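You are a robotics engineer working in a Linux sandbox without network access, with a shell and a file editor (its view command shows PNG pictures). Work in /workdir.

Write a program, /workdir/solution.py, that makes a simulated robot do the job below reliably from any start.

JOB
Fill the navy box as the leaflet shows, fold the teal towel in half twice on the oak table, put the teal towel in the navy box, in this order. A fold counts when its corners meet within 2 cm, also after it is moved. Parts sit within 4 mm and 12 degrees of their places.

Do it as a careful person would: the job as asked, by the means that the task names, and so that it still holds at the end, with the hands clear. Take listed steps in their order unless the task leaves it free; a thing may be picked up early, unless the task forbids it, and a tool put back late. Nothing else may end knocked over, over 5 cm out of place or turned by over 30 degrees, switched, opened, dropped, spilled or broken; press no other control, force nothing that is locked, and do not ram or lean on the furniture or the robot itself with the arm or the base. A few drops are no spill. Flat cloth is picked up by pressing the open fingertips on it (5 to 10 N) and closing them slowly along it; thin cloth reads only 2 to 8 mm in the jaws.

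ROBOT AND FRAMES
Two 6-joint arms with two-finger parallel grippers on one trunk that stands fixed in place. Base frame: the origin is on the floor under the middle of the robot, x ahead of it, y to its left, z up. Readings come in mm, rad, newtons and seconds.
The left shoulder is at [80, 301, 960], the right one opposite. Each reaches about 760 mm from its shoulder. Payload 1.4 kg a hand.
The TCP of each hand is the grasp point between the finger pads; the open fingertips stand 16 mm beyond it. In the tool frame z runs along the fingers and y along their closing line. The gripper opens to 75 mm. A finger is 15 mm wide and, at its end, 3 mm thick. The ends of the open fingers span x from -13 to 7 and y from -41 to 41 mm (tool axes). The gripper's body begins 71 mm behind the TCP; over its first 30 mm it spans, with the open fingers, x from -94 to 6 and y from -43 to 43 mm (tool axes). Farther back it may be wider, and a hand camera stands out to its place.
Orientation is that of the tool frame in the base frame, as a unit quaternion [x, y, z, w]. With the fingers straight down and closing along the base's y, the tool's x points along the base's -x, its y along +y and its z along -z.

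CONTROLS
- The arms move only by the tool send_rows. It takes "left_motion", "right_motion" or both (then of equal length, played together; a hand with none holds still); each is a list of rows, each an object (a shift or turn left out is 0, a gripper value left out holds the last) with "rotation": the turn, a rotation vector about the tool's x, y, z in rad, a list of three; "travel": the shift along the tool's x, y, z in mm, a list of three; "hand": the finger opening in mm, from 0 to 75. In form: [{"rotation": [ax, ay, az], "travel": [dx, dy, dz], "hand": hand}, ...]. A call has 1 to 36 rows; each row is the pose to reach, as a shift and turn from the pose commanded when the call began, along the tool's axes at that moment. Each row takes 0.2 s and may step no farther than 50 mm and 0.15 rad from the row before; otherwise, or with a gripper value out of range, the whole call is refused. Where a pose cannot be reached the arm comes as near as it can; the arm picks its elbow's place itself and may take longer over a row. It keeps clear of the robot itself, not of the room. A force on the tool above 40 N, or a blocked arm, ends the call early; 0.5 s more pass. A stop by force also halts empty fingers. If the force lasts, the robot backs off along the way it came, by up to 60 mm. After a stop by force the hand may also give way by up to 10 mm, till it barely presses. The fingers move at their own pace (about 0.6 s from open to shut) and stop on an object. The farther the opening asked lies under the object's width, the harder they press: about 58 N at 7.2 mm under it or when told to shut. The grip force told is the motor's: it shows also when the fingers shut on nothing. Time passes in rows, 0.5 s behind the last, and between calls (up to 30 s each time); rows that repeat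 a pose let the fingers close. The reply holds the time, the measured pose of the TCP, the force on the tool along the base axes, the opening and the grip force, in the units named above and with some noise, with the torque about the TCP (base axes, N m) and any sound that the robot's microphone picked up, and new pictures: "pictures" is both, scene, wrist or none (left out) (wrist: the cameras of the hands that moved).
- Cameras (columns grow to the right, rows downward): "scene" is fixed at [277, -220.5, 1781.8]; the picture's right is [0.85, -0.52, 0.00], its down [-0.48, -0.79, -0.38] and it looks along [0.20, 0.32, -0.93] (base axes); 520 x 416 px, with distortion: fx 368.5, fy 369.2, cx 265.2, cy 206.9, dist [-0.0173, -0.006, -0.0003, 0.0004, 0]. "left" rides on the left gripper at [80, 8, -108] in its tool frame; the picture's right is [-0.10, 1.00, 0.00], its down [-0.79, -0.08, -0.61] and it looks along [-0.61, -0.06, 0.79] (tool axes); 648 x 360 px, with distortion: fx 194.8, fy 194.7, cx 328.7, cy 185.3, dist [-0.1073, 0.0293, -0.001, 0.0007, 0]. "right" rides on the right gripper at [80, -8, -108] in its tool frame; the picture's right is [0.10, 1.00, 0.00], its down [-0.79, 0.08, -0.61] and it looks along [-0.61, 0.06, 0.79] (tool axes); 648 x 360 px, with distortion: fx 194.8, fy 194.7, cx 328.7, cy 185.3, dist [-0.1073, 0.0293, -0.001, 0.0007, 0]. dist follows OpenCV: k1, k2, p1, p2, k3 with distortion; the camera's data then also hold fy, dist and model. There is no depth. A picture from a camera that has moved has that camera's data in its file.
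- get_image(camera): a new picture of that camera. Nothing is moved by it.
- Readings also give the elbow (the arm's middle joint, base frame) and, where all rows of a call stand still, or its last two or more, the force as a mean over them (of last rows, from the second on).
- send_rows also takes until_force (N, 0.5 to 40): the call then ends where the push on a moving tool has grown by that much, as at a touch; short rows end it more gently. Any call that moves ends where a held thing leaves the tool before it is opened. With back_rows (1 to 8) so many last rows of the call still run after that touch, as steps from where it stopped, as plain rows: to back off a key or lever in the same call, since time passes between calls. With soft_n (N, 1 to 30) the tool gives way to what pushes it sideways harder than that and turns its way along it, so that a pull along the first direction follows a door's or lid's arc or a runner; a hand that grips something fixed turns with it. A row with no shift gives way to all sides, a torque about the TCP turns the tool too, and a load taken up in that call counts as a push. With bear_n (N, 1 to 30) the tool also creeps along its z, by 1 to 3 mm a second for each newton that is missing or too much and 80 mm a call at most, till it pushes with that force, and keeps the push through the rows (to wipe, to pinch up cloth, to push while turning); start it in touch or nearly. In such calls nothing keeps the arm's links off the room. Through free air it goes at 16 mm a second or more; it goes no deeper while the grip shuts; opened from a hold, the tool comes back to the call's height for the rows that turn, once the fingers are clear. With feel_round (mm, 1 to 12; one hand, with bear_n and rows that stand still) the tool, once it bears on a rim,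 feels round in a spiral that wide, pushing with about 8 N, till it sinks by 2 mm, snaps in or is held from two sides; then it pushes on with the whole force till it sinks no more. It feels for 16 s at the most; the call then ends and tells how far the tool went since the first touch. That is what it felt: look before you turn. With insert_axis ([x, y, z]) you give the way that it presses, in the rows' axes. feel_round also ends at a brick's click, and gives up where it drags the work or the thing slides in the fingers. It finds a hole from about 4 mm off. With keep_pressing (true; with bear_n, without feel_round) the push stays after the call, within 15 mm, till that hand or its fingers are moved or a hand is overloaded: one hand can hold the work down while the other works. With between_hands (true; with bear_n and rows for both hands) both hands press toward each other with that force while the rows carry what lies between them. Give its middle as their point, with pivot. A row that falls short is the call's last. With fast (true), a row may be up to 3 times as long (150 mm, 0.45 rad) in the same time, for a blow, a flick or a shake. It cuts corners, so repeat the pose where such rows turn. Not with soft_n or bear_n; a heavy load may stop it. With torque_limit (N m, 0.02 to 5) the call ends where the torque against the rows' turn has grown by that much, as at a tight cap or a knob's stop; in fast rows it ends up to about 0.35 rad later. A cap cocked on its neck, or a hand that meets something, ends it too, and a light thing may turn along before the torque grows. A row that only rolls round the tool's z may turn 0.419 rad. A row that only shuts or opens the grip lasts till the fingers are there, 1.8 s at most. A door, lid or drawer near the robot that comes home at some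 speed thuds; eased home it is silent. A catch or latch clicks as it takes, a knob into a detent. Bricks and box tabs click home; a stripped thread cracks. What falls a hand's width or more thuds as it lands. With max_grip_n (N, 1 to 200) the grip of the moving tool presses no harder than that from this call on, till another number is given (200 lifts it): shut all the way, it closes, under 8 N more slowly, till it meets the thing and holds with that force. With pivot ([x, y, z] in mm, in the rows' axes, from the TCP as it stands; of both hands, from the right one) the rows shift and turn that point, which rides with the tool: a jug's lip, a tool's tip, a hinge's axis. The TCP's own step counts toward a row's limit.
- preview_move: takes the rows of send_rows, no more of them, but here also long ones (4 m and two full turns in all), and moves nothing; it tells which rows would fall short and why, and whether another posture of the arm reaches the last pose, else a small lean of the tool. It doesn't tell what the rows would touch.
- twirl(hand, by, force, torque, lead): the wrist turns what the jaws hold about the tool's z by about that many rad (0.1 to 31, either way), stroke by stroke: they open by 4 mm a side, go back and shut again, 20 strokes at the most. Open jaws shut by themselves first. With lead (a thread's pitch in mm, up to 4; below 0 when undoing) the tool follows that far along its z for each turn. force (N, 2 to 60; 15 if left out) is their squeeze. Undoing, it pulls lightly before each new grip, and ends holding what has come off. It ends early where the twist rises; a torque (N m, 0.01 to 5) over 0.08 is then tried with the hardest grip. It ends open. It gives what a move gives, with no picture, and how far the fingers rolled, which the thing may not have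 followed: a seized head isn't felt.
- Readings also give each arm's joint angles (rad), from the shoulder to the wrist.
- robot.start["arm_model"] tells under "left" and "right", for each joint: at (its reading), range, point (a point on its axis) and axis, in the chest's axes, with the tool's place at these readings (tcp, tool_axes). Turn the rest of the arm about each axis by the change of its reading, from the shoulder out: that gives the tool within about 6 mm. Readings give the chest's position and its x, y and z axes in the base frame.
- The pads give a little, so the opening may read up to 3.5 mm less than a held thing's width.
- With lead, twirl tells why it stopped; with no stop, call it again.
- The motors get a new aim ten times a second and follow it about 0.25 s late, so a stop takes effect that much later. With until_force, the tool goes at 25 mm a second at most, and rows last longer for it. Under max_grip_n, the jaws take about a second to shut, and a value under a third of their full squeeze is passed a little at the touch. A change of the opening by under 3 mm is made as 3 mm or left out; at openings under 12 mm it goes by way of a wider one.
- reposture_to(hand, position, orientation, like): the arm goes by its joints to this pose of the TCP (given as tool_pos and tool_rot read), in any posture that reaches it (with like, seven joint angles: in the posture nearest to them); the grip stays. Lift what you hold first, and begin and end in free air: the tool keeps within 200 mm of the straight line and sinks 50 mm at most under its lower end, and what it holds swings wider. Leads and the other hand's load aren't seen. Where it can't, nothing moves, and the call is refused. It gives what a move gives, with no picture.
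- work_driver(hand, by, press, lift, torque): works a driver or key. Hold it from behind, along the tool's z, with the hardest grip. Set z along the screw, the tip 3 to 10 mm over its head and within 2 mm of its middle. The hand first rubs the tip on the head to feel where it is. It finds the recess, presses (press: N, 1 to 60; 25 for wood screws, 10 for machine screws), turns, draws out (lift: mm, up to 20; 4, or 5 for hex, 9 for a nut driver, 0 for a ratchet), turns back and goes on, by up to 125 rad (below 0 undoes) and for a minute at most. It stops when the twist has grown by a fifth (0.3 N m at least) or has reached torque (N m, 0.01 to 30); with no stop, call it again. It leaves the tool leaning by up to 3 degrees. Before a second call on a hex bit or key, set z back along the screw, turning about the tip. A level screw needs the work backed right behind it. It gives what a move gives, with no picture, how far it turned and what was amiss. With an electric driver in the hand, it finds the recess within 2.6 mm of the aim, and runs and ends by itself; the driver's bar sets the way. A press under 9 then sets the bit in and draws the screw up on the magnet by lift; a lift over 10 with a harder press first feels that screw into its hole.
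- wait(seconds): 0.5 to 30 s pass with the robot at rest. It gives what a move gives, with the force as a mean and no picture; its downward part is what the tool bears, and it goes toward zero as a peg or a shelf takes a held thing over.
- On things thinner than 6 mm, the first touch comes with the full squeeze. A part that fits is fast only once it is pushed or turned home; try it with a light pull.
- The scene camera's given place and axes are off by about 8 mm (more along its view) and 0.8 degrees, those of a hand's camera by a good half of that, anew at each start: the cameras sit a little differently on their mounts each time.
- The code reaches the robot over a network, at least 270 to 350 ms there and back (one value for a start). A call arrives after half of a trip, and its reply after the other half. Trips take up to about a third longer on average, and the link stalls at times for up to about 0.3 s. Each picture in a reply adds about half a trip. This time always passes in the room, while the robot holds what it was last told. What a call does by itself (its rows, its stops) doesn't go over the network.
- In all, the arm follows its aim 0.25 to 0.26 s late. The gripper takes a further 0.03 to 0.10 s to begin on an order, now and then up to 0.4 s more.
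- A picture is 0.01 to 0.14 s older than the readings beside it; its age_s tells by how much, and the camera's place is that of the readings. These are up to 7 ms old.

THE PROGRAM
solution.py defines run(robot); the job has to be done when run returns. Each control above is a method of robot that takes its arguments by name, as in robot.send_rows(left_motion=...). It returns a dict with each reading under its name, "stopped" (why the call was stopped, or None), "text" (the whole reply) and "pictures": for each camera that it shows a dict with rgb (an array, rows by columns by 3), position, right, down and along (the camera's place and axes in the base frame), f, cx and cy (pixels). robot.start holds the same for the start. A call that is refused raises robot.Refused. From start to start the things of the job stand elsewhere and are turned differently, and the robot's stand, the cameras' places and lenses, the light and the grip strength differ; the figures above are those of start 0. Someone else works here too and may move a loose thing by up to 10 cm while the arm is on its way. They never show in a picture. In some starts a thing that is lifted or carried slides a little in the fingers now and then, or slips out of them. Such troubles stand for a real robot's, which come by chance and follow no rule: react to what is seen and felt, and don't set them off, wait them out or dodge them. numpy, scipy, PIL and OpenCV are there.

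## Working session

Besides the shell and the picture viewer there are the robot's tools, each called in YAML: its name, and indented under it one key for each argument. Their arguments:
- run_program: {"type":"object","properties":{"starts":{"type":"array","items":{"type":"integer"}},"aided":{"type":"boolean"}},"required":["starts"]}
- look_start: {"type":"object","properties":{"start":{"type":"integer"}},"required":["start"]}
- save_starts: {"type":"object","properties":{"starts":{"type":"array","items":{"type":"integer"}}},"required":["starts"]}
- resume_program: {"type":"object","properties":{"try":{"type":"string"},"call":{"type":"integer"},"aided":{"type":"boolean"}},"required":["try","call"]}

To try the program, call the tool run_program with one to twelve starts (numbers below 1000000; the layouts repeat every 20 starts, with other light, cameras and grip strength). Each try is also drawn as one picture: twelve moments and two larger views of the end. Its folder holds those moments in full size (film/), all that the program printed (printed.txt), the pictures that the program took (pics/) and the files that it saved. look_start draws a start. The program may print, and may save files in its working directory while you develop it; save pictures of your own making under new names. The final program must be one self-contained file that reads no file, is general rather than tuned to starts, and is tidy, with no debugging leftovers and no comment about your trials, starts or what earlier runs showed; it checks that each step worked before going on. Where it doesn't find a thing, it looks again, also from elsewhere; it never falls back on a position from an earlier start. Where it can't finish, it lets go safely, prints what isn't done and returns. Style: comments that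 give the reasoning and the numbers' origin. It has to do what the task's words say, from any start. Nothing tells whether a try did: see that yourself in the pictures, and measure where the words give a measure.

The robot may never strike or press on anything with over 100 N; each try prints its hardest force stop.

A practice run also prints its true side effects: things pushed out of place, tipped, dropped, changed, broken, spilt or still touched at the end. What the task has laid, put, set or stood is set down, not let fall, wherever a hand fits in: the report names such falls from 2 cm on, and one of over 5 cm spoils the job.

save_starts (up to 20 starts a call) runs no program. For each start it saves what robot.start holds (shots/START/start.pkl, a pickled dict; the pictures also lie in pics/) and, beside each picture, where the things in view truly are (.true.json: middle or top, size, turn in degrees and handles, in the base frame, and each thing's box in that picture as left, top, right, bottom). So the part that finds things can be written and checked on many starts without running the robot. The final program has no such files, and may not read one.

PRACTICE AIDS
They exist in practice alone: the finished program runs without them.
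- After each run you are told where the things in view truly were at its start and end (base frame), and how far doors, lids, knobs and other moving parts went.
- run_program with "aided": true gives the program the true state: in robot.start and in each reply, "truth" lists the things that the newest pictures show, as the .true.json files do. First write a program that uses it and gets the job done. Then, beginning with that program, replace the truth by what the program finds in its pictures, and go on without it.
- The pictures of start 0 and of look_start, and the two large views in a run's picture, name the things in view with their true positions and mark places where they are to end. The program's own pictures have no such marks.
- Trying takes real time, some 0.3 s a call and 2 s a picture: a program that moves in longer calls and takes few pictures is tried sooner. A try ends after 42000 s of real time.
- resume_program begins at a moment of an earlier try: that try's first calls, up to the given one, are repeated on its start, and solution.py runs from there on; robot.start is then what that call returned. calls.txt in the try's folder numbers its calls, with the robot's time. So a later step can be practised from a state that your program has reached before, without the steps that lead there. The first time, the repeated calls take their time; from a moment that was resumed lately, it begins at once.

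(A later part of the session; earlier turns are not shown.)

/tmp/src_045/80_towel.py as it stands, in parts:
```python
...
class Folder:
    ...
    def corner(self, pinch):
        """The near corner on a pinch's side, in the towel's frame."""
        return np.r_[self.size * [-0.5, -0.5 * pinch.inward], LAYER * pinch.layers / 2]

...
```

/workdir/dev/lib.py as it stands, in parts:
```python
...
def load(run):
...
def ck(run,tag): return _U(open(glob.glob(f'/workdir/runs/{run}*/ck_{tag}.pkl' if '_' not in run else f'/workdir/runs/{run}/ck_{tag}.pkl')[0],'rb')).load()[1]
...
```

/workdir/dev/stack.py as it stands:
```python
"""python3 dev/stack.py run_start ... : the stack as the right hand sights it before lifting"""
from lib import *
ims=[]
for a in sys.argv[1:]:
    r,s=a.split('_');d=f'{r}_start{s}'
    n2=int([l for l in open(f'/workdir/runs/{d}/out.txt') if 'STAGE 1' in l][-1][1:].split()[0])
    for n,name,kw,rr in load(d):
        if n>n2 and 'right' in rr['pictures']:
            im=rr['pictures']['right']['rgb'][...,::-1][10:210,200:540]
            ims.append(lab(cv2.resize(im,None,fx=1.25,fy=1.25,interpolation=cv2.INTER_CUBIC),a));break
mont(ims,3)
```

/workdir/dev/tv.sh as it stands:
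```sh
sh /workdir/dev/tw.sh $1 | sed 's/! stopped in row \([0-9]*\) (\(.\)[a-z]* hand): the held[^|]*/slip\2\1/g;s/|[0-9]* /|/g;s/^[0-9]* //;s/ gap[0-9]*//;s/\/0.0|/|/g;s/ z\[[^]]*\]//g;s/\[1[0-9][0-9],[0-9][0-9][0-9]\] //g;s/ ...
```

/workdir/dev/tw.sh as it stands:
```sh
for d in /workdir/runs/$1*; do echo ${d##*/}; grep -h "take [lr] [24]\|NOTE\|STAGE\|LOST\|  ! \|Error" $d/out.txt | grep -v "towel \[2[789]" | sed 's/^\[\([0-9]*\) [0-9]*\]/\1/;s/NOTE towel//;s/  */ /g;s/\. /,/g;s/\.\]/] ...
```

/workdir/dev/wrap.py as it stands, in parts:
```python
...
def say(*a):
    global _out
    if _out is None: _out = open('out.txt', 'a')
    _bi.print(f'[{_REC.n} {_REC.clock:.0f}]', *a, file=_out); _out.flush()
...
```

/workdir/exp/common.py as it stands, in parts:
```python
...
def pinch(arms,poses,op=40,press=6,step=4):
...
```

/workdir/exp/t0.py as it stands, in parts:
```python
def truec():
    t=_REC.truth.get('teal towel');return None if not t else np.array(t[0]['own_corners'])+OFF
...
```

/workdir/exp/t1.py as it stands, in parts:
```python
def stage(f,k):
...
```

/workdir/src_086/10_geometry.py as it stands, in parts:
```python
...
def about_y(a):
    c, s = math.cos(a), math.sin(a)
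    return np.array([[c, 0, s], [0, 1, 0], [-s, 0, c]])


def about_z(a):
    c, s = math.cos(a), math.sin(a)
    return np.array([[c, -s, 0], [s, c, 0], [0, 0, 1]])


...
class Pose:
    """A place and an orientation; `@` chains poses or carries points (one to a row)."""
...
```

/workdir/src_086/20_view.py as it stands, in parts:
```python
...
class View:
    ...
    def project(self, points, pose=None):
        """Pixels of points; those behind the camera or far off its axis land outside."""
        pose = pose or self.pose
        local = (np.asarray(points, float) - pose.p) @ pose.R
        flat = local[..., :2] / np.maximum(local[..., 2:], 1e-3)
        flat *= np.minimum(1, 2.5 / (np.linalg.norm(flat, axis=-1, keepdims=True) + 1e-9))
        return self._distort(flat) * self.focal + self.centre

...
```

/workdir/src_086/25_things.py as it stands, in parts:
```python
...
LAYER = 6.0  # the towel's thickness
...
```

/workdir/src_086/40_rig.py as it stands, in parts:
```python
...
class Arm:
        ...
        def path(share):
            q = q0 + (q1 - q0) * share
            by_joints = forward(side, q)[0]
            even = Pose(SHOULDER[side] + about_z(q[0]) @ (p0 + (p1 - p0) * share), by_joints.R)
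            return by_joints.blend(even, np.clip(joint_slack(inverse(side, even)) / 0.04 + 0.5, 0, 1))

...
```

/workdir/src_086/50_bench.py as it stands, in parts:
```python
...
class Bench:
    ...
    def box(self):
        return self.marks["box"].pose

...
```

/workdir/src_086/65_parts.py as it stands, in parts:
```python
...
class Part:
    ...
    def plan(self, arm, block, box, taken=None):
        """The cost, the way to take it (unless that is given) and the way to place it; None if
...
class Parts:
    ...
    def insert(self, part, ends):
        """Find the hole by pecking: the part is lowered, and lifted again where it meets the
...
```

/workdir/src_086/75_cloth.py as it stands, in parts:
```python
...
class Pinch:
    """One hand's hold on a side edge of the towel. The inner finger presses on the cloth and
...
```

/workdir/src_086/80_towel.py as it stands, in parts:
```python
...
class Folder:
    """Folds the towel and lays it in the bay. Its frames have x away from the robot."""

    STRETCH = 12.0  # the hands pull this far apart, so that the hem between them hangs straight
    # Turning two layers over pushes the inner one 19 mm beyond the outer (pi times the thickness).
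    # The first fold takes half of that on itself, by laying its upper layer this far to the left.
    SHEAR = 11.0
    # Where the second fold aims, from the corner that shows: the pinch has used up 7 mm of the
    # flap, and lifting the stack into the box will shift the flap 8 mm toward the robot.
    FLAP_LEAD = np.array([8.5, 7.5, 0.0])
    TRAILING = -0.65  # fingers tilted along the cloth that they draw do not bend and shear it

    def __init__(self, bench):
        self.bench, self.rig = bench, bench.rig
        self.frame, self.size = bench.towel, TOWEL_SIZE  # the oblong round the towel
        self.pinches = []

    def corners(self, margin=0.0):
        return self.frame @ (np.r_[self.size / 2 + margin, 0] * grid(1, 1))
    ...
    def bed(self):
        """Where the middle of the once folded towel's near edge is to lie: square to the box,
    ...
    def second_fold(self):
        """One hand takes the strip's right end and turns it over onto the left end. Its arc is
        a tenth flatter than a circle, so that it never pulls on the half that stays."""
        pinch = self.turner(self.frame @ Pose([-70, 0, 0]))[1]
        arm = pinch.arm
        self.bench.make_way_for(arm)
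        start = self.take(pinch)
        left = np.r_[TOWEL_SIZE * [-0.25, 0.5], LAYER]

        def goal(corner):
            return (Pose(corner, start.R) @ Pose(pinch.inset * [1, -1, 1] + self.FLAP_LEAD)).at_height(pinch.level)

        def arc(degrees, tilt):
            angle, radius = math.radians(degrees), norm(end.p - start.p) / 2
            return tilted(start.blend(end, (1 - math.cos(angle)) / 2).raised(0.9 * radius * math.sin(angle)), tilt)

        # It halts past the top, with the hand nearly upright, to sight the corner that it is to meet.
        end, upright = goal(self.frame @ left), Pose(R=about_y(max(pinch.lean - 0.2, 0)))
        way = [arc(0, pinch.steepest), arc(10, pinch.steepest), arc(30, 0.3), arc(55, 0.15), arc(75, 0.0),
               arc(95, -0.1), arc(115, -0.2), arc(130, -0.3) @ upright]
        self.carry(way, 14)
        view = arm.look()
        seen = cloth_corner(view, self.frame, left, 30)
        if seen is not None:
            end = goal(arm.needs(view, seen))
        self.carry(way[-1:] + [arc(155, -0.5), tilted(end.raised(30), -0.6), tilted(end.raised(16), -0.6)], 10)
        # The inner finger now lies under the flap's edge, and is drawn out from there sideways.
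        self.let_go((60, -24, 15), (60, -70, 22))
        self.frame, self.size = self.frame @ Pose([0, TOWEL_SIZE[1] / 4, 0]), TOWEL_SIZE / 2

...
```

View /workdir/view/a.png

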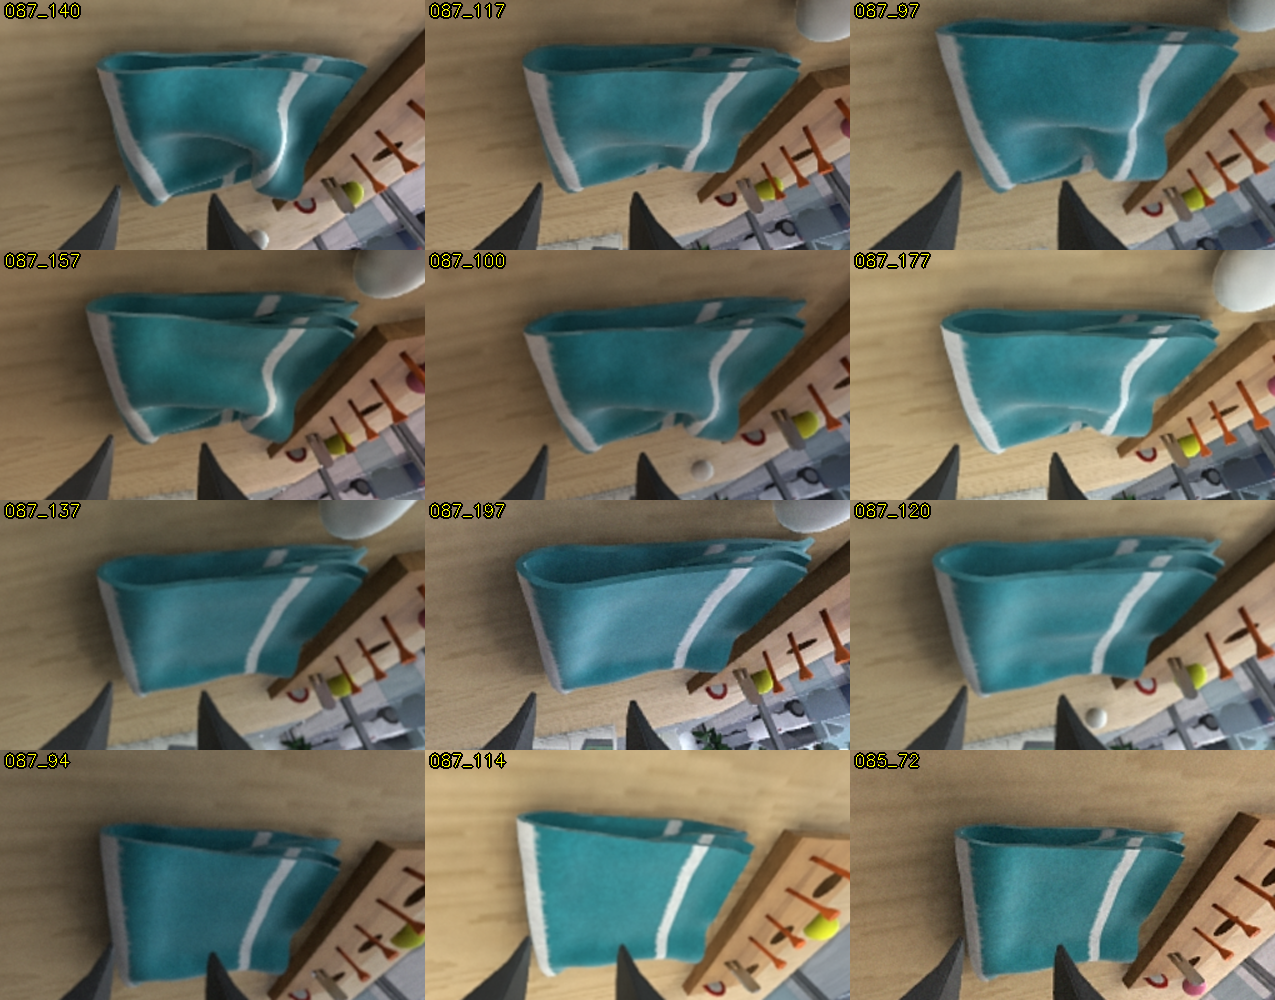

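```bash
cd /workdir && cat dev/bedlean.py; grep -n "def put_aside" -A32 src/70_block.py; grep -n "def eased" -A22 src/40_rig.py; grep -n "def slack" -A14 src/*.py; grep -n "^[A-Z_]* = " src/25_things.py src/40_rig.py
```

```text
from lib import *
f=ck('067_start17','t0');b=f.bench;print(b.box.p,f.bed().p)
for dx in (0,-20):
  for more in (0,50,100,150):
    x,y,_=b.box@[28-165,125+70+190,0];bed=Pose([x+dx,y+more,740],about_z(b.box.yaw));o=[]
    for depth in (60,45):
        p=Pinch(b.rig.left,1,2);c=p.plan(bed@Pose([0,-190,0]),(depth,));o.append(f'd{depth} {p.lean:.2f}/{p.heading}')
    p=Pinch(b.rig.left,1,2);c=p.plan(bed@Pose([0,90,0]),(60,));o.append(f'end {p.lean:.2f}/{p.heading}')
    p=Pinch(b.rig.right,1,4);c=p.plan(bed,(70,));o.append(f'bend {p.lean:.2f}/{p.heading} {c:.1f}')
    print(dx,more,o)
155:    def put_aside(self, bed):
156-        """Take the block off the towel, to its home or beyond: the hands need 5 cm between it
157-        and the towel's end, where that is to be folded."""
158-        bench = self.bench
159-        home = self.home or bench.block
160-        lack = TOWEL_SIZE[1] / 2 + 50 - (bed.inv() @ home @ (BLOCK_SIZE * grid(1, 1) / 2))[:, 1].min()
161-        places = [home.shifted(bed.R @ [x, share * max(lack, 0), 0]) for share in (1, 0.6, 0) for x in (0, -25, -50)]
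162-        place = next((place for place in places if self.grasp(bench.block, place)[1]), home)
163-        if norm(place.p - bench.block.p) > 15:
164-            self.move_to(place, 15)
165-
166-    def put_back(self):
167-        if self.home is not None:
168-            self.move_to(self.home, 12)
83:    def eased(self, pose, about=FINGERTIP, margin=REACH_MARGIN):
84-        """The pose, leant away from or toward the arm's foot no farther than its reach needs."""
85-        point = pose @ about
86-        axis = unit(np.cross(point - SHOULDER[self.side], UP))
87-        tried = []
88-        for angle in sorted(np.arange(-30, 65) * 0.02, key=abs):
89-            leant = holding(point, turn(axis * angle) @ pose.R, about)
90-            tried.append((self.slack(leant), leant))
91-            if tried[-1][0] >= margin:
92-                break
93-        return max(tried, key=lambda option: option[0])[1]
94-
95-    def row(self, pose):
96-        q = self.rig.survey.joints_for(self.side, pose)
97-        if joint_slack(q) < -0.02:
98-            raise Trouble(f"the {self.side} arm cannot reach {np.round(pose.p)}")
99-        return q
100-
101-    def line(self, q0, q1, speed=ROW_SHIFT):
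102-        """Rows along a straight line."""
103-        start, end = forward(self.side, q0)[0], forward(self.side, q1)[0]
104-        rows = [inverse(self.side, pose) for pose in paced(lambda share: start.blend(end, share), speed)]
105-        return rows if min(map(joint_slack, rows)) > -0.022 else self.swing(q0, q1, speed)
src/40_rig.py:79:    def slack(self, pose):
src/40_rig.py-80-        q = self.rig.survey.joints_for(self.side, pose)
src/40_rig.py-81-        return min(joint_slack(q), stand_gap(self.side, q) / 100, *(norm(q - bar) - 0.15 for bar in self.barred))
src/40_rig.py-82-
src/40_rig.py-83-    def eased(self, pose, about=FINGERTIP, margin=REACH_MARGIN):
src/40_rig.py-84-        """The pose, leant away from or toward the arm's foot no farther than its reach needs."""
src/40_rig.py-85-        point = pose @ about
src/40_rig.py-86-        axis = unit(np.cross(point - SHOULDER[self.side], UP))
src/40_rig.py-87-        tried = []
src/40_rig.py-88-        for angle in sorted(np.arange(-30, 65) * 0.02, key=abs):
src/40_rig.py-89-            leant = holding(point, turn(axis * angle) @ pose.R, about)
src/40_rig.py-90-            tried.append((self.slack(leant), leant))
src/40_rig.py-91-            if tried[-1][0] >= margin:
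src/40_rig.py-92-                break
src/40_rig.py-93-        return max(tried, key=lambda option: option[0])[1]
src/25_things.py:6:TABLE_Z = 740.0
src/25_things.py:7:BALL_R = 21.35  # a golf ball is 42.7 mm across
src/25_things.py:8:CUP_R = 18.0    # the round seats for the balls, in the insert and in the block
src/25_things.py:9:BALL_SEATED = math.sqrt(BALL_R ** 2 - CUP_R ** 2)  # a seated ball's middle over the rim
src/25_things.py:11:TOWEL_SIZE = np.array([280.0, 380.0])
src/25_things.py:12:LAYER = 6.0  # the towel's thickness
src/25_things.py:15:BOX_SIZE = np.array([330.0, 250.0, 32.0])
src/25_things.py:16:BOX_WALL = 4.1
src/25_things.py:17:BOX_FLOOR = 6.0
src/25_things.py:18:INSERT_TOP = 26.0
src/25_things.py:19:INSERT_END = -39.2
src/25_things.py:20:BAY_MIDDLE = np.array([61.0, 0.0, BOX_FLOOR])
src/25_things.py:21:BAY_SIZE = np.array([196.0, 238.0])
src/25_things.py:24:BALL_CUPS = {"pink": np.array([-73.4, -75.0, INSERT_TOP]),
src/25_things.py:27:TEE_HOLES = [np.array([-132.3, y, INSERT_TOP]) for y in (102.9, 71.9, 40.9, 9.9)]
src/25_things.py:28:REPAIRER_SLOT = np.array([-132.3, -32.0, INSERT_TOP])
src/25_things.py:29:MARKER_SLOT = np.array([-132.3, -87.0, INSERT_TOP])
src/25_things.py:30:INSERT_OUTLINE = Outline.joined(
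src/25_things.py:55:BLOCK_SIZE = np.array([250.0, 145.0, 22.0])
src/25_things.py:56:BLOCK_TOP = BLOCK_SIZE[2]
src/25_things.py:57:BLOCK_CUPS = [np.array([x, 32.7, BLOCK_TOP]) for x in (-75.0, 5.0, 85.0)]
src/25_things.py:58:STOCK_TEES = [np.array([x, -37.0, BLOCK_TOP]) for x in (-107.0, -71.3, -35.5, 0.3)]
src/25_things.py:59:STOCK_REPAIRER = np.array([48.0, -37.0, BLOCK_TOP])
src/25_things.py:60:STOCK_MARKER = np.array([98.5, -37.0, BLOCK_TOP])
src/25_things.py:70:FINGER_EDGE = np.array([[-11.8, 0.1, 8.8], [-4.6, 0.1, 16.8], [5.1, 0.2, 16.2], [6.1, 1.6, 16.0],
src/25_things.py:72:FINGERTIP = np.array([0.0, 0.0, 16.0])
src/40_rig.py:5:ROW_SHIFT = 38.0  # mm and
src/40_rig.py:6:ROW_TURN = 0.12   # rad to a row, which leaves room for the lead under the limits of 50 and 0.15
src/40_rig.py:7:MAX_ROWS = 36
src/40_rig.py:8:WIDE_OPEN = 75.0
src/40_rig.py:10:JOINT_LAG = np.array([0.0025, 0.0065, 0.006, 0.0035, 0.002, 0.002])
src/40_rig.py:11:JOINT_STIFFNESS = np.array([80e3, 80e3, 80e3, 10e3, 10e3, 10e3])  # N mm for each rad off its aim
src/40_rig.py:12:SAFE_Z = TABLE_Z + 120  # the TCP's height at which the fingers clear the tees by 2 cm
src/40_rig.py:13:REACH_MARGIN = 0.06     # rad to spare in every joint
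```

```bash
cd /workdir && cat > dev/bedlean.py <<'E'
from lib import *
for run in ('087_start97','085_start41'):
 f=ck(run,'f1');b=f.bench;print(b.box.p,f.bed().p,'foot',(f.frame@[-f.size[0]/2,0,0]))
 for dx in (0,-20,-40):
  for more in (0,50,75,100,125):
    x,y,_=b.box@[28-165,125+70+190,0];bed=Pose([x+dx,y+more,740],about_z(b.box.yaw));o=[]
    p=Pinch(b.rig.left,1,2);c=p.plan(bed@Pose([0,-190,0]));o.append(f'flip {p.lean:.2f}/{p.heading}')
    p=Pinch(b.rig.right,1,4);c=p.plan(bed);o.append(f'bend {p.lean:.2f}/{p.heading} {c:.1f}')
    print(dx,more,o)
E
python3 dev/bedlean.py; python3 - <<'E'
import json,glob
for s in range(20):
    T={}
    for c in('left','right','scene'):
        for t in json.load(open(f'/workdir/shots/{s}/pics/000_{c}.true.json'))['things']:
            if 'centre' in t: T[t['name']]=t
    print(s,[round(v) for v in T['navy box']['centre'][:2]] if 'navy box' in T else None,end='; ')
E
```

```text
[ 554.04 -285.12  740.  ] [419.26 125.67 740.  ] foot [393.88 122.65 740.  ]
0 0 ['flip 0.65/0.0', 'bend 0.45/0.0 4.9']
0 50 ['flip 0.45/0.0', 'bend 0.65/0.2 5.9']
0 75 ['flip 0.35/0.0', 'bend -0.60/0.6 inf']
0 100 ['flip 0.25/0.0', 'bend -0.60/0.6 inf']
0 125 ['flip 0.20/0.0', 'bend -0.60/0.6 inf']
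-20 0 ['flip 0.60/0.0', 'bend 0.40/0.0 4.9']
-20 50 ['flip 0.40/0.0', 'bend 0.60/0.0 5.1']
-20 75 ['flip 0.30/0.0', 'bend -0.60/0.6 inf']
-20 100 ['flip 0.20/0.0', 'bend -0.60/0.6 inf']
-20 125 ['flip 0.20/0.0', 'bend -0.60/0.6 inf']
-40 0 ['flip 0.55/0.0', 'bend 0.30/0.0 4.8']
-40 50 ['flip 0.30/0.0', 'bend 0.50/0.0 5.0']
-40 75 ['flip 0.20/0.0', 'bend 0.65/0.2 5.9']
-40 100 ['flip 0.20/0.0', 'bend -0.60/0.6 inf']
-40 125 ['flip 0.20/0.0', 'bend -0.60/0.6 inf']
[ 505.81 -227.37  740.  ] [370.22 183.13 740.  ] foot [348.91 176.42 740.  ]
0 0 ['flip 0.35/0.0', 'bend 0.40/0.0 4.9']
0 50 ['flip 0.20/0.0', 'bend 0.65/0.2 5.9']
0 75 ['flip 0.20/0.0', 'bend -0.60/0.6 inf']
0 100 ['flip 0.20/0.0', 'bend -0.60/0.6 inf']
0 125 ['flip 0.20/0.0', 'bend -0.60/0.6 inf']
-20 0 ['flip 0.30/0.0', 'bend 0.35/0.0 4.8']
-20 50 ['flip 0.20/0.0', 'bend 0.65/0.0 5.1']
-20 75 ['flip 0.20/0.0', 'bend -0.60/0.6 inf']
-20 100 ['flip 0.20/0.0', 'bend -0.60/0.6 inf']
-20 125 ['flip 0.20/0.0', 'bend -0.60/0.6 inf']
-40 0 ['flip 0.20/0.0', 'bend 0.25/0.0 4.7']
-40 50 ['flip 0.20/0.0', 'bend 0.55/0.0 5.0']
-40 75 ['flip 0.20/0.0', 'bend 0.65/0.4 6.7']
-40 100 ['flip 0.20/0.0', 'bend -0.60/0.6 inf']
-40 125 ['flip 0.20/0.0', 'bend -0.60/0.6 inf']
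0 [550, -285]; 1 [500, -235]; 2 [400, -285]; 3 [500, -285]; 4 [400, -235]; 5 [500, -335]; 6 [500, -335]; 7 None; 8 [450, -285]; 9 [450, -235]; 10 [500, -335]; 11 [450, -285]; 12 [450, -235]; 13 [500, -285]; 14 [450, -285]; 15 [400, -235]; 16 [450, -285]; 17 [550, -285]; 18 [500, -335]; 19 [400, -235]; 
```

```bash
cd /workdir && cat dev/ed.py && python3 - <<'E'
import sys;sys.path.insert(0,'dev')
s=open('src/80_towel.py').read()
s=s.replace("Pose(R=about_y(max(pinch.lean - 0.2, 0)))","Pose(R=about_y(np.clip(pinch.lean - 0.2, 0, self.UNLEAN)))")
s=s.replace("    TRAILING = -0.65","    UNLEAN = 0.0\n    TRAILING = -0.65")
open('src/80_towel.py','w').write(s)
E
cat > exp/p.py <<'E'
import os
_cc=cloth_corner
def cloth_corner(view,frame,corner,reach):
    r=_cc(view,frame,corner,reach)
    if corner[1]>150 and corner[2]==LAYER:
        C=truec();say('NOTE mid',None if r is None else (r-C[3])[:2].round(),view.project(C[3]).round())
    return r
def body(f):
    N=int(os.getcwd().split('start')[-1]);v=(N//20)%3
    Folder.UNLEAN=(0,0,.15)[v]
    for k in range(3):
        try: stage(f,k)
        except Lost: stage(f,k)
E
sh dev/t.sh
```

```text
def sub(path,*pairs):
    s=open(path).read()
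    for a,b in zip(pairs[::2],pairs[1::2]):
        assert s.count(a)==1,(path,s.count(a),a[:60]);s=s.replace(a,b)
    open(path,'w').write(s)
def between(path,a,b,new):
    s=open(path).read();i=s.index(a);j=s.index(b,i) if b else len(s)
    open(path,'w').write(s[:i]+new+s[j:])
2541 lines
```

run_program:
  starts: [97,117,137,157,100,120,140,160]
  aided: true

```text
start 97: the program ran to its end; ended at 310 s after 156 calls; force stops 0; side effects: none; picture: runs/088_start97/film.png
truly, at the start (base frame, mm): white gift ball middle [366.0, 292.0, 761.0], turned -100.0 degrees; yellow gift ball middle [589.0, 487.0, 761.0], turned 61.0 degrees; pink gift ball middle [456.0, 527.0, 761.0], turned -142.0 degrees; orange golf tee middle [443.0, 314.0, 781.0], turned -85.0 degrees; orange golf tee middle [478.0, 318.0, 781.0], turned -85.0 degrees; orange golf tee middle [514.0, 321.0, 781.0], turned -85.0 degrees; orange golf tee middle [550.0, 324.0, 781.0], turned -85.0 degrees; silver pitch repairer middle [597.0, 327.0, 782.0], turned -85.0 degrees; red ball marker middle [647.0, 331.0, 766.0], turned -85.0 degrees; teal towel middle [576.0, 66.0, 743.0], its own corners [[437.0, 267.0, 743.0], [428.0, -114.0, 743.0], [706.0, -130.0, 743.0], [715.0, 251.0, 745.0]], 100% lying open; oak table top [690.0, 50.0, 740.0], turned -90.0 degrees; navy box top [611.0, -285.0, 746.0], turned -90.0 degrees; navy box middle [550.0, -285.0, 757.0], turned -90.0 degrees; wooden stock block middle [545.0, 360.0, 751.0], turned -85.0 degrees
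truly, at the end (base frame, mm): white gift ball middle [366.0, 292.0, 761.0], turned -100.0 degrees; yellow gift ball middle [631.0, 486.0, 773.0], turned 3.0 degrees; pink gift ball middle [471.0, 473.0, 773.0], turned -110.0 degrees; orange golf tee middle [446.0, 403.0, 781.0], turned -88.0 degrees; orange golf tee middle [482.0, 403.0, 781.0], turned -83.0 degrees; orange golf tee middle [518.0, 406.0, 781.0], turned -87.0 degrees; orange golf tee middle [554.0, 409.0, 781.0], turned -86.0 degrees; silver pitch repairer middle [601.0, 413.0, 782.0], turned -86.0 degrees; red ball marker middle [652.0, 416.0, 766.0], turned -86.0 degrees; teal towel middle [608.0, -295.0, 759.0], its own corners [[528.0, -213.0, 754.0], [525.0, -223.0, 767.0], [530.0, -219.0, 774.0], [535.0, -218.0, 749.0]], 26% lying open; oak table top [690.0, 50.0, 740.0], turned -90.0 degrees; navy box top [611.0, -285.0, 746.0], turned -90.0 degrees; navy box middle [550.0, -285.0, 757.0], turned -90.0 degrees; wooden stock block middle [548.0, 447.0, 751.0], turned -86.0 degrees

start 117: the program ran to its end; ended at 311 s after 159 calls; force stops 0; side effects: none; picture: runs/088_start117/film.png
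truly, at the start (base frame, mm): white gift ball middle [366.0, 292.0, 761.0], turned -100.0 degrees; yellow gift ball middle [589.0, 487.0, 761.0], turned 61.0 degrees; pink gift ball middle [456.0, 527.0, 761.0], turned -142.0 degrees; orange golf tee middle [443.0, 314.0, 781.0], turned -85.0 degrees; orange golf tee middle [478.0, 318.0, 781.0], turned -85.0 degrees; orange golf tee middle [514.0, 321.0, 781.0], turned -85.0 degrees; orange golf tee middle [550.0, 324.0, 781.0], turned -85.0 degrees; silver pitch repairer middle [597.0, 327.0, 782.0], turned -85.0 degrees; red ball marker middle [647.0, 331.0, 766.0], turned -85.0 degrees; teal towel middle [576.0, 66.0, 743.0], its own corners [[437.0, 267.0, 743.0], [428.0, -114.0, 743.0], [706.0, -130.0, 743.0], [715.0, 251.0, 745.0]], 100% lying open; oak table top [690.0, 50.0, 740.0], turned -90.0 degrees; navy box top [611.0, -285.0, 746.0], turned -90.0 degrees; wooden stock block middle [545.0, 360.0, 751.0], turned -85.0 degrees; navy box middle [550.0, -285.0, 757.0], turned -90.0 degrees
truly, at the end (base frame, mm): white gift ball middle [366.0, 292.0, 761.0], turned -100.0 degrees; yellow gift ball middle [632.0, 485.0, 773.0], turned 2.0 degrees; pink gift ball middle [473.0, 473.0, 773.0], turned -111.0 degrees; orange golf tee middle [444.0, 400.0, 781.0], turned -82.0 degrees; orange golf tee middle [480.0, 402.0, 781.0], turned -82.0 degrees; orange golf tee middle [517.0, 407.0, 781.0], turned -88.0 degrees; orange golf tee middle [552.0, 410.0, 781.0], turned -85.0 degrees; silver pitch repairer middle [603.0, 412.0, 782.0], turned -86.0 degrees; red ball marker middle [652.0, 417.0, 766.0], turned -86.0 degrees; teal towel middle [608.0, -300.0, 759.0], its own corners [[540.0, -217.0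, 754.0], [524.0, -219.0, 762.0], [524.0, -221.0, 768.0], [545.0, -223.0, 749.0]], 28% lying open; oak table top [690.0, 50.0, 740.0], turned -90.0 degrees; navy box top [611.0, -285.0, 746.0], turned -90.0 degrees; navy box middle [550.0, -285.0, 757.0], turned -90.0 degrees; wooden stock block middle [550.0, 446.0, 751.0], turned -86.0 degrees

start 137: the program ran to its end; ended at 312 s after 155 calls; force stops 0; side effects: none; picture: runs/088_start137/film.png
truly, at the start (base frame, mm): white gift ball middle [366.0, 292.0, 761.0], turned -100.0 degrees; yellow gift ball middle [589.0, 487.0, 761.0], turned 61.0 degrees; pink gift ball middle [456.0, 527.0, 761.0], turned -142.0 degrees; orange golf tee middle [443.0, 314.0, 781.0], turned -85.0 degrees; orange golf tee middle [478.0, 318.0, 781.0], turned -85.0 degrees; orange golf tee middle [514.0, 321.0, 781.0], turned -85.0 degrees; orange golf tee middle [550.0, 324.0, 781.0], turned -85.0 degrees; silver pitch repairer middle [597.0, 327.0, 782.0], turned -85.0 degrees; red ball marker middle [647.0, 331.0, 766.0], turned -85.0 degrees; teal towel middle [576.0, 66.0, 743.0], its own corners [[437.0, 267.0, 743.0], [428.0, -114.0, 743.0], [706.0, -130.0, 743.0], [715.0, 251.0, 745.0]], 100% lying open; oak table top [690.0, 50.0, 740.0], turned -90.0 degrees; navy box top [611.0, -285.0, 746.0], turned -90.0 degrees; navy box middle [550.0, -285.0, 757.0], turned -90.0 degrees; wooden stock block middle [545.0, 360.0, 751.0], turned -85.0 degrees
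truly, at the end (base frame, mm): white gift ball middle [366.0, 292.0, 761.0], turned -100.0 degrees; yellow gift ball middle [633.0, 484.0, 773.0], turned 2.0 degrees; pink gift ball middle [473.0, 474.0, 773.0], turned -110.0 degrees; orange golf tee middle [447.0, 404.0, 781.0], turned -85.0 degrees; orange golf tee middle [482.0, 406.0, 781.0], turned -85.0 degrees; orange golf tee middle [518.0, 408.0, 781.0], turned -85.0 degrees; orange golf tee middle [554.0, 411.0, 781.0], turned -85.0 degrees; silver pitch repairer middle [601.0, 412.0, 782.0], turned -86.0 degrees; red ball marker middle [652.0, 414.0, 766.0], turned -88.0 degrees; teal towel middle [610.0, -295.0, 759.0], its own corners [[543.0, -202.0, 754.0], [535.0, -210.0, 767.0], [535.0, -217.0, 773.0], [546.0, -213.0, 749.0]], 27% lying open; oak table top [690.0, 50.0, 740.0], turned -90.0 degrees; navy box top [611.0, -285.0, 746.0], turned -90.0 degrees; navy box middle [550.0, -285.0, 757.0], turned -90.0 degrees; wooden stock block middle [550.0, 447.0, 751.0], turned -86.0 degrees

start 157: the program ran to its end; ended at 305 s after 154 calls; force stops 0; side effects: none; picture: runs/088_start157/film.png
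truly, at the start (base frame, mm): white gift ball middle [366.0, 292.0, 761.0], turned -100.0 degrees; yellow gift ball middle [589.0, 487.0, 761.0], turned 61.0 degrees; pink gift ball middle [456.0, 527.0, 761.0], turned -142.0 degrees; orange golf tee middle [443.0, 314.0, 781.0], turned -85.0 degrees; orange golf tee middle [478.0, 318.0, 781.0], turned -85.0 degrees; orange golf tee middle [514.0, 321.0, 781.0], turned -85.0 degrees; orange golf tee middle [550.0, 324.0, 781.0], turned -85.0 degrees; silver pitch repairer middle [597.0, 327.0, 782.0], turned -85.0 degrees; red ball marker middle [647.0, 331.0, 766.0], turned -85.0 degrees; teal towel middle [576.0, 66.0, 743.0], its own corners [[437.0, 267.0, 743.0], [428.0, -114.0, 743.0], [706.0, -130.0, 743.0], [715.0, 251.0, 745.0]], 100% lying open; oak table top [690.0, 50.0, 740.0], turned -90.0 degrees; navy box top [611.0, -285.0, 746.0], turned -90.0 degrees; navy box middle [550.0, -285.0, 757.0], turned -90.0 degrees; wooden stock block middle [545.0, 360.0, 751.0], turned -85.0 degrees
truly, at the end (base frame, mm): white gift ball middle [366.0, 292.0, 761.0], turned -100.0 degrees; yellow gift ball middle [630.0, 482.0, 773.0], turned 2.0 degrees; pink gift ball middle [471.0, 470.0, 773.0], turned -111.0 degrees; orange golf tee middle [445.0, 399.0, 781.0], turned -85.0 degrees; orange golf tee middle [482.0, 403.0, 781.0], turned -85.0 degrees; orange golf tee middle [517.0, 405.0, 781.0], turned -86.0 degrees; orange golf tee middle [553.0, 408.0, 781.0], turned -87.0 degrees; silver pitch repairer middle [600.0, 409.0, 782.0], turned -86.0 degrees; red ball marker middle [651.0, 412.0, 766.0], turned -87.0 degrees; teal towel middle [606.0, -296.0, 759.0], its own corners [[526.0, -213.0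, 755.0], [537.0, -210.0, 771.0], [536.0, -220.0, 772.0], [530.0, -218.0, 749.0]], 27% lying open; oak table top [690.0, 50.0, 740.0], turned -90.0 degrees; navy box top [611.0, -285.0, 746.0], turned -90.0 degrees; navy box middle [550.0, -285.0, 757.0], turned -90.0 degrees; wooden stock block middle [548.0, 443.0, 751.0], turned -86.0 degrees

start 100: the program ran to its end; ended at 315 s after 152 calls; force stops 0; side effects: none; picture: runs/088_start100/film.png
truly, at the start (base frame, mm): white gift ball middle [735.0, 385.0, 761.0], turned 12.0 degrees; yellow gift ball middle [394.0, 487.0, 761.0], turned -163.0 degrees; pink gift ball middle [489.0, 522.0, 761.0], turned -95.0 degrees; orange golf tee middle [384.0, 335.0, 781.0], turned -91.0 degrees; orange golf tee middle [419.0, 336.0, 781.0], turned -91.0 degrees; orange golf tee middle [455.0, 335.0, 781.0], turned -91.0 degrees; orange golf tee middle [491.0, 335.0, 781.0], turned -91.0 degrees; silver pitch repairer middle [539.0, 333.0, 782.0], turned -91.0 degrees; red ball marker middle [589.0, 333.0, 766.0], turned -91.0 degrees; teal towel middle [502.0, 53.0, 743.0], its own corners [[360.0, 252.0, 743.0], [357.0, -129.0, 743.0], [635.0, -141.0, 743.0], [638.0, 240.0, 745.0]], 100% lying open; oak table top [690.0, 50.0, 740.0], turned -90.0 degrees; navy box top [611.0, -285.0, 746.0], turned -90.0 degrees; wooden stock block middle [491.0, 372.0, 751.0], turned -91.0 degrees; navy box middle [550.0, -285.0, 757.0], turned -90.0 degrees
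truly, at the end (base frame, mm): white gift ball middle [735.0, 385.0, 761.0], turned 12.0 degrees; yellow gift ball middle [578.0, 491.0, 773.0], turned -149.0 degrees; pink gift ball middle [418.0, 496.0, 773.0], turned -92.0 degrees; orange golf tee middle [386.0, 429.0, 781.0], turned -91.0 degrees; orange golf tee middle [422.0, 428.0, 781.0], turned -91.0 degrees; orange golf tee middle [458.0, 427.0, 781.0], turned -90.0 degrees; orange golf tee middle [493.0, 426.0, 781.0], turned -90.0 degrees; silver pitch repairer middle [539.0, 423.0, 782.0], turned -92.0 degrees; red ball marker middle [590.0, 422.0, 766.0], turned -92.0 degrees; teal towel middle [605.0, -294.0, 759.0], its own corners [[521.0, -216.0, 755.0], [524.0, -218.0, 768.0], [523.0, -226.0, 770.0], [526.0, -222.0, 749.0]], 27% lying open; oak table top [690.0, 50.0, 740.0], turned -90.0 degrees; navy box top [611.0, -285.0, 746.0], turned -90.0 degrees; navy box middle [550.0, -285.0, 757.0], turned -90.0 degrees; wooden stock block middle [492.0, 461.0, 751.0], turned -92.0 degrees

start 120: the program ran to its end; ended at 298 s after 156 calls; force stops 0; side effects: none; picture: runs/088_start120/film.png
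truly, at the start (base frame, mm): white gift ball middle [735.0, 385.0, 761.0], turned 12.0 degrees; yellow gift ball middle [394.0, 487.0, 761.0], turned -163.0 degrees; pink gift ball middle [489.0, 522.0, 761.0], turned -95.0 degrees; orange golf tee middle [384.0, 335.0, 781.0], turned -91.0 degrees; orange golf tee middle [419.0, 336.0, 781.0], turned -91.0 degrees; orange golf tee middle [455.0, 335.0, 781.0], turned -91.0 degrees; orange golf tee middle [491.0, 335.0, 781.0], turned -91.0 degrees; silver pitch repairer middle [539.0, 333.0, 782.0], turned -91.0 degrees; red ball marker middle [589.0, 333.0, 766.0], turned -91.0 degrees; teal towel middle [502.0, 53.0, 743.0], its own corners [[360.0, 252.0, 743.0], [357.0, -129.0, 743.0], [635.0, -141.0, 743.0], [638.0, 240.0, 745.0]], 100% lying open; oak table top [690.0, 50.0, 740.0], turned -90.0 degrees; navy box top [611.0, -285.0, 746.0], turned -90.0 degrees; wooden stock block middle [491.0, 372.0, 751.0], turned -91.0 degrees; navy box middle [550.0, -285.0, 757.0], turned -90.0 degrees
truly, at the end (base frame, mm): white gift ball middle [735.0, 385.0, 761.0], turned 12.0 degrees; yellow gift ball middle [578.0, 463.0, 773.0], turned -147.0 degrees; pink gift ball middle [418.0, 469.0, 773.0], turned -77.0 degrees; orange golf tee middle [385.0, 402.0, 781.0], turned -91.0 degrees; orange golf tee middle [421.0, 400.0, 781.0], turned -91.0 degrees; orange golf tee middle [457.0, 399.0, 781.0], turned -93.0 degrees; orange golf tee middle [493.0, 397.0, 781.0], turned -92.0 degrees; silver pitch repairer middle [536.0, 394.0, 782.0], turned -92.0 degrees; red ball marker middle [589.0, 393.0, 766.0], turned -92.0 degrees; teal towel middle [610.0, -293.0, 759.0], its own corners [[525.0, -216.0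, 755.0], [525.0, -225.0, 767.0], [529.0, -221.0, 774.0], [534.0, -221.0, 749.0]], 27% lying open; oak table top [690.0, 50.0, 740.0], turned -90.0 degrees; navy box top [611.0, -285.0, 746.0], turned -90.0 degrees; navy box middle [550.0, -285.0, 757.0], turned -90.0 degrees; wooden stock block middle [492.0, 433.0, 751.0], turned -92.0 degrees

start 140: the program ran to its end; ended at 298 s after 155 calls; force stops 0; side effects: none; picture: runs/088_start140/film.png
truly, at the start (base frame, mm): white gift ball middle [735.0, 386.0, 761.0], turned 12.0 degrees; yellow gift ball middle [394.0, 487.0, 761.0], turned -163.0 degrees; pink gift ball middle [488.0, 522.0, 761.0], turned -95.0 degrees; orange golf tee middle [384.0, 335.0, 781.0], turned -91.0 degrees; orange golf tee middle [419.0, 336.0, 781.0], turned -91.0 degrees; orange golf tee middle [455.0, 336.0, 781.0], turned -91.0 degrees; orange golf tee middle [491.0, 335.0, 781.0], turned -91.0 degrees; silver pitch repairer middle [539.0, 334.0, 782.0], turned -91.0 degrees; red ball marker middle [589.0, 333.0, 766.0], turned -91.0 degrees; teal towel middle [502.0, 53.0, 743.0], its own corners [[360.0, 252.0, 743.0], [357.0, -128.0, 743.0], [635.0, -141.0, 743.0], [638.0, 240.0, 745.0]], 100% lying open; oak table top [690.0, 50.0, 740.0], turned -90.0 degrees; navy box top [611.0, -285.0, 746.0], turned -90.0 degrees; wooden stock block middle [490.0, 372.0, 751.0], turned -91.0 degrees; navy box middle [550.0, -285.0, 757.0], turned -90.0 degrees
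truly, at the end (base frame, mm): white gift ball middle [735.0, 386.0, 761.0], turned 12.0 degrees; yellow gift ball middle [578.0, 469.0, 773.0], turned -152.0 degrees; pink gift ball middle [418.0, 474.0, 773.0], turned -77.0 degrees; orange golf tee middle [385.0, 407.0, 781.0], turned -90.0 degrees; orange golf tee middle [422.0, 405.0, 781.0], turned -91.0 degrees; orange golf tee middle [458.0, 404.0, 781.0], turned -91.0 degrees; orange golf tee middle [494.0, 403.0, 781.0], turned -91.0 degrees; silver pitch repairer middle [540.0, 400.0, 782.0], turned -92.0 degrees; red ball marker middle [590.0, 397.0, 766.0], turned -92.0 degrees; teal towel middle [610.0, -292.0, 759.0], its own corners [[532.0, -211.0, 755.0], [529.0, -214.0, 768.0], [526.0, -220.0, 771.0], [536.0, -217.0, 749.0]], 27% lying open; oak table top [690.0, 50.0, 740.0], turned -90.0 degrees; navy box top [611.0, -285.0, 746.0], turned -90.0 degrees; navy box middle [550.0, -285.0, 757.0], turned -90.0 degrees; wooden stock block middle [492.0, 439.0, 751.0], turned -92.0 degrees

start 160: the program ran to its end; ended at 318 s after 160 calls; force stops 0; side effects: none; picture: runs/088_start160/film.png
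truly, at the start (base frame, mm): white gift ball middle [735.0, 385.0, 761.0], turned 12.0 degrees; yellow gift ball middle [394.0, 487.0, 761.0], turned -163.0 degrees; pink gift ball middle [489.0, 522.0, 761.0], turned -95.0 degrees; orange golf tee middle [384.0, 335.0, 781.0], turned -91.0 degrees; orange golf tee middle [419.0, 336.0, 781.0], turned -91.0 degrees; orange golf tee middle [455.0, 335.0, 781.0], turned -91.0 degrees; orange golf tee middle [491.0, 335.0, 781.0], turned -91.0 degrees; silver pitch repairer middle [539.0, 333.0, 782.0], turned -91.0 degrees; red ball marker middle [589.0, 333.0, 766.0], turned -91.0 degrees; teal towel middle [502.0, 53.0, 743.0], its own corners [[360.0, 252.0, 743.0], [357.0, -129.0, 743.0], [635.0, -141.0, 743.0], [638.0, 240.0, 745.0]], 100% lying open; oak table top [690.0, 50.0, 740.0], turned -90.0 degrees; navy box top [611.0, -285.0, 746.0], turned -90.0 degrees; wooden stock block middle [491.0, 372.0, 751.0], turned -91.0 degrees; navy box middle [550.0, -285.0, 757.0], turned -90.0 degrees
truly, at the end (base frame, mm): white gift ball middle [735.0, 385.0, 761.0], turned 12.0 degrees; yellow gift ball middle [579.0, 468.0, 773.0], turned -148.0 degrees; pink gift ball middle [420.0, 475.0, 773.0], turned -77.0 degrees; orange golf tee middle [387.0, 408.0, 781.0], turned -91.0 degrees; orange golf tee middle [422.0, 406.0, 781.0], turned -93.0 degrees; orange golf tee middle [458.0, 405.0, 781.0], turned -94.0 degrees; orange golf tee middle [494.0, 404.0, 781.0], turned -92.0 degrees; silver pitch repairer middle [541.0, 400.0, 782.0], turned -92.0 degrees; red ball marker middle [592.0, 397.0, 766.0], turned -93.0 degrees; teal towel middle [611.0, -294.0, 759.0], its own corners [[536.0, -212.0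, 755.0], [536.0, -212.0, 768.0], [538.0, -213.0, 774.0], [539.0, -218.0, 749.0]], 27% lying open; oak table top [690.0, 50.0, 740.0], turned -90.0 degrees; navy box top [611.0, -285.0, 746.0], turned -90.0 degrees; navy box middle [550.0, -285.0, 757.0], turned -90.0 degrees; wooden stock block middle [493.0, 439.0, 751.0], turned -92.0 degrees
```

```bash
cd /workdir && sh dev/tv.sh 088; python3 dev/stack.py 088_97 088_137 088_157 088_120 088_140 088_117 088_100 088_160
```

```text
088_100	L[1,7] R[-3,13]|l 2 [45,48] [48,37] op 7.3 0.50|NOTE mid [-1,9] [458,41]|[1,7][7,5][8,-1] ** 11|r 4 [69,40] [80,48] op 8.9 0.50|[-5,6][-2,4][-3,-4] ** 10|
088_117	L[0,9] R[-7,14]|slipl12|l 2 [44,47] [49,37] op 6.8 0.60|NOTE mid [-2,8] [459,39]|[-1,10][-10,7][-5,3] ** 12|r 4 [70,44] [79,53] op 8.2 0.45|[-5,6][-21,4][-21,2] ** 21|
088_120	L[-3,11] R[-9,14]|l 2 [43,46] [46,37] op 7.0 0.60|NOTE mid [-4,13] [460,29]|[-3,11][-1,1][7,2] ** 13|r 4 [70,42] [76,46] op 8.5 0.40|[-9,5][-9,-4][-5,0] ** 10|
088_137	L[ 2,11] R[-5,15]|slipl12|l 2 [44,47] [49,37] op 7.0 0.55|NOTE mid [-5,10] [460,39]|[2,10][-3,3][1,0] ** 10|r 4 [70,44] [84,55] op 9.1 0.45|[-3,11][-11,3][-11,-4] ** 17|
088_140	L[0,9] R[-6,14]|l 2 [44,46] [46,32] op 7.7 0.60|NOTE mid [-4,9] [459,31]|[0,9][0,7][2,2] ** 9|r 4 [69,41] [77,47] op 8.6 0.35|[-4,6][-7,3][-10,-3] ** 11|
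088_157	L[0,9] R[-3,12]|l 2 [43,48] [46,35] op 6.8 0.55|NOTE mid [5,8] [458,32]|[0,10][15,9][17,3] ** 18|r 4 [69,42] [83,54] op 8.5 0.40|[-4,5][7,8][6,-2] ** 12|
088_160	L[ 0,10] R[-4,12]|l 2 [45,47] [49,35] op 5.7 0.60|NOTE mid [ 4,10] [456,30]|[0,9][6,8][9,5] ** 10|r 4 [69,40] [79,45] op 8.8 0.50|[-3,6][-3,6][-1,5] ** 7|
088_97	L[-3,10] R[-5,13]|l 2 [46,46] [49,34] op 7.4 0.55|NOTE mid [-3,9] [456,31]|[-3,10][-4,1][4,1] ** 11|r 4 [70,44] [82,56] op 8.6 0.50|[-7,5][-10,-5][-5,-1] ** 11|
```

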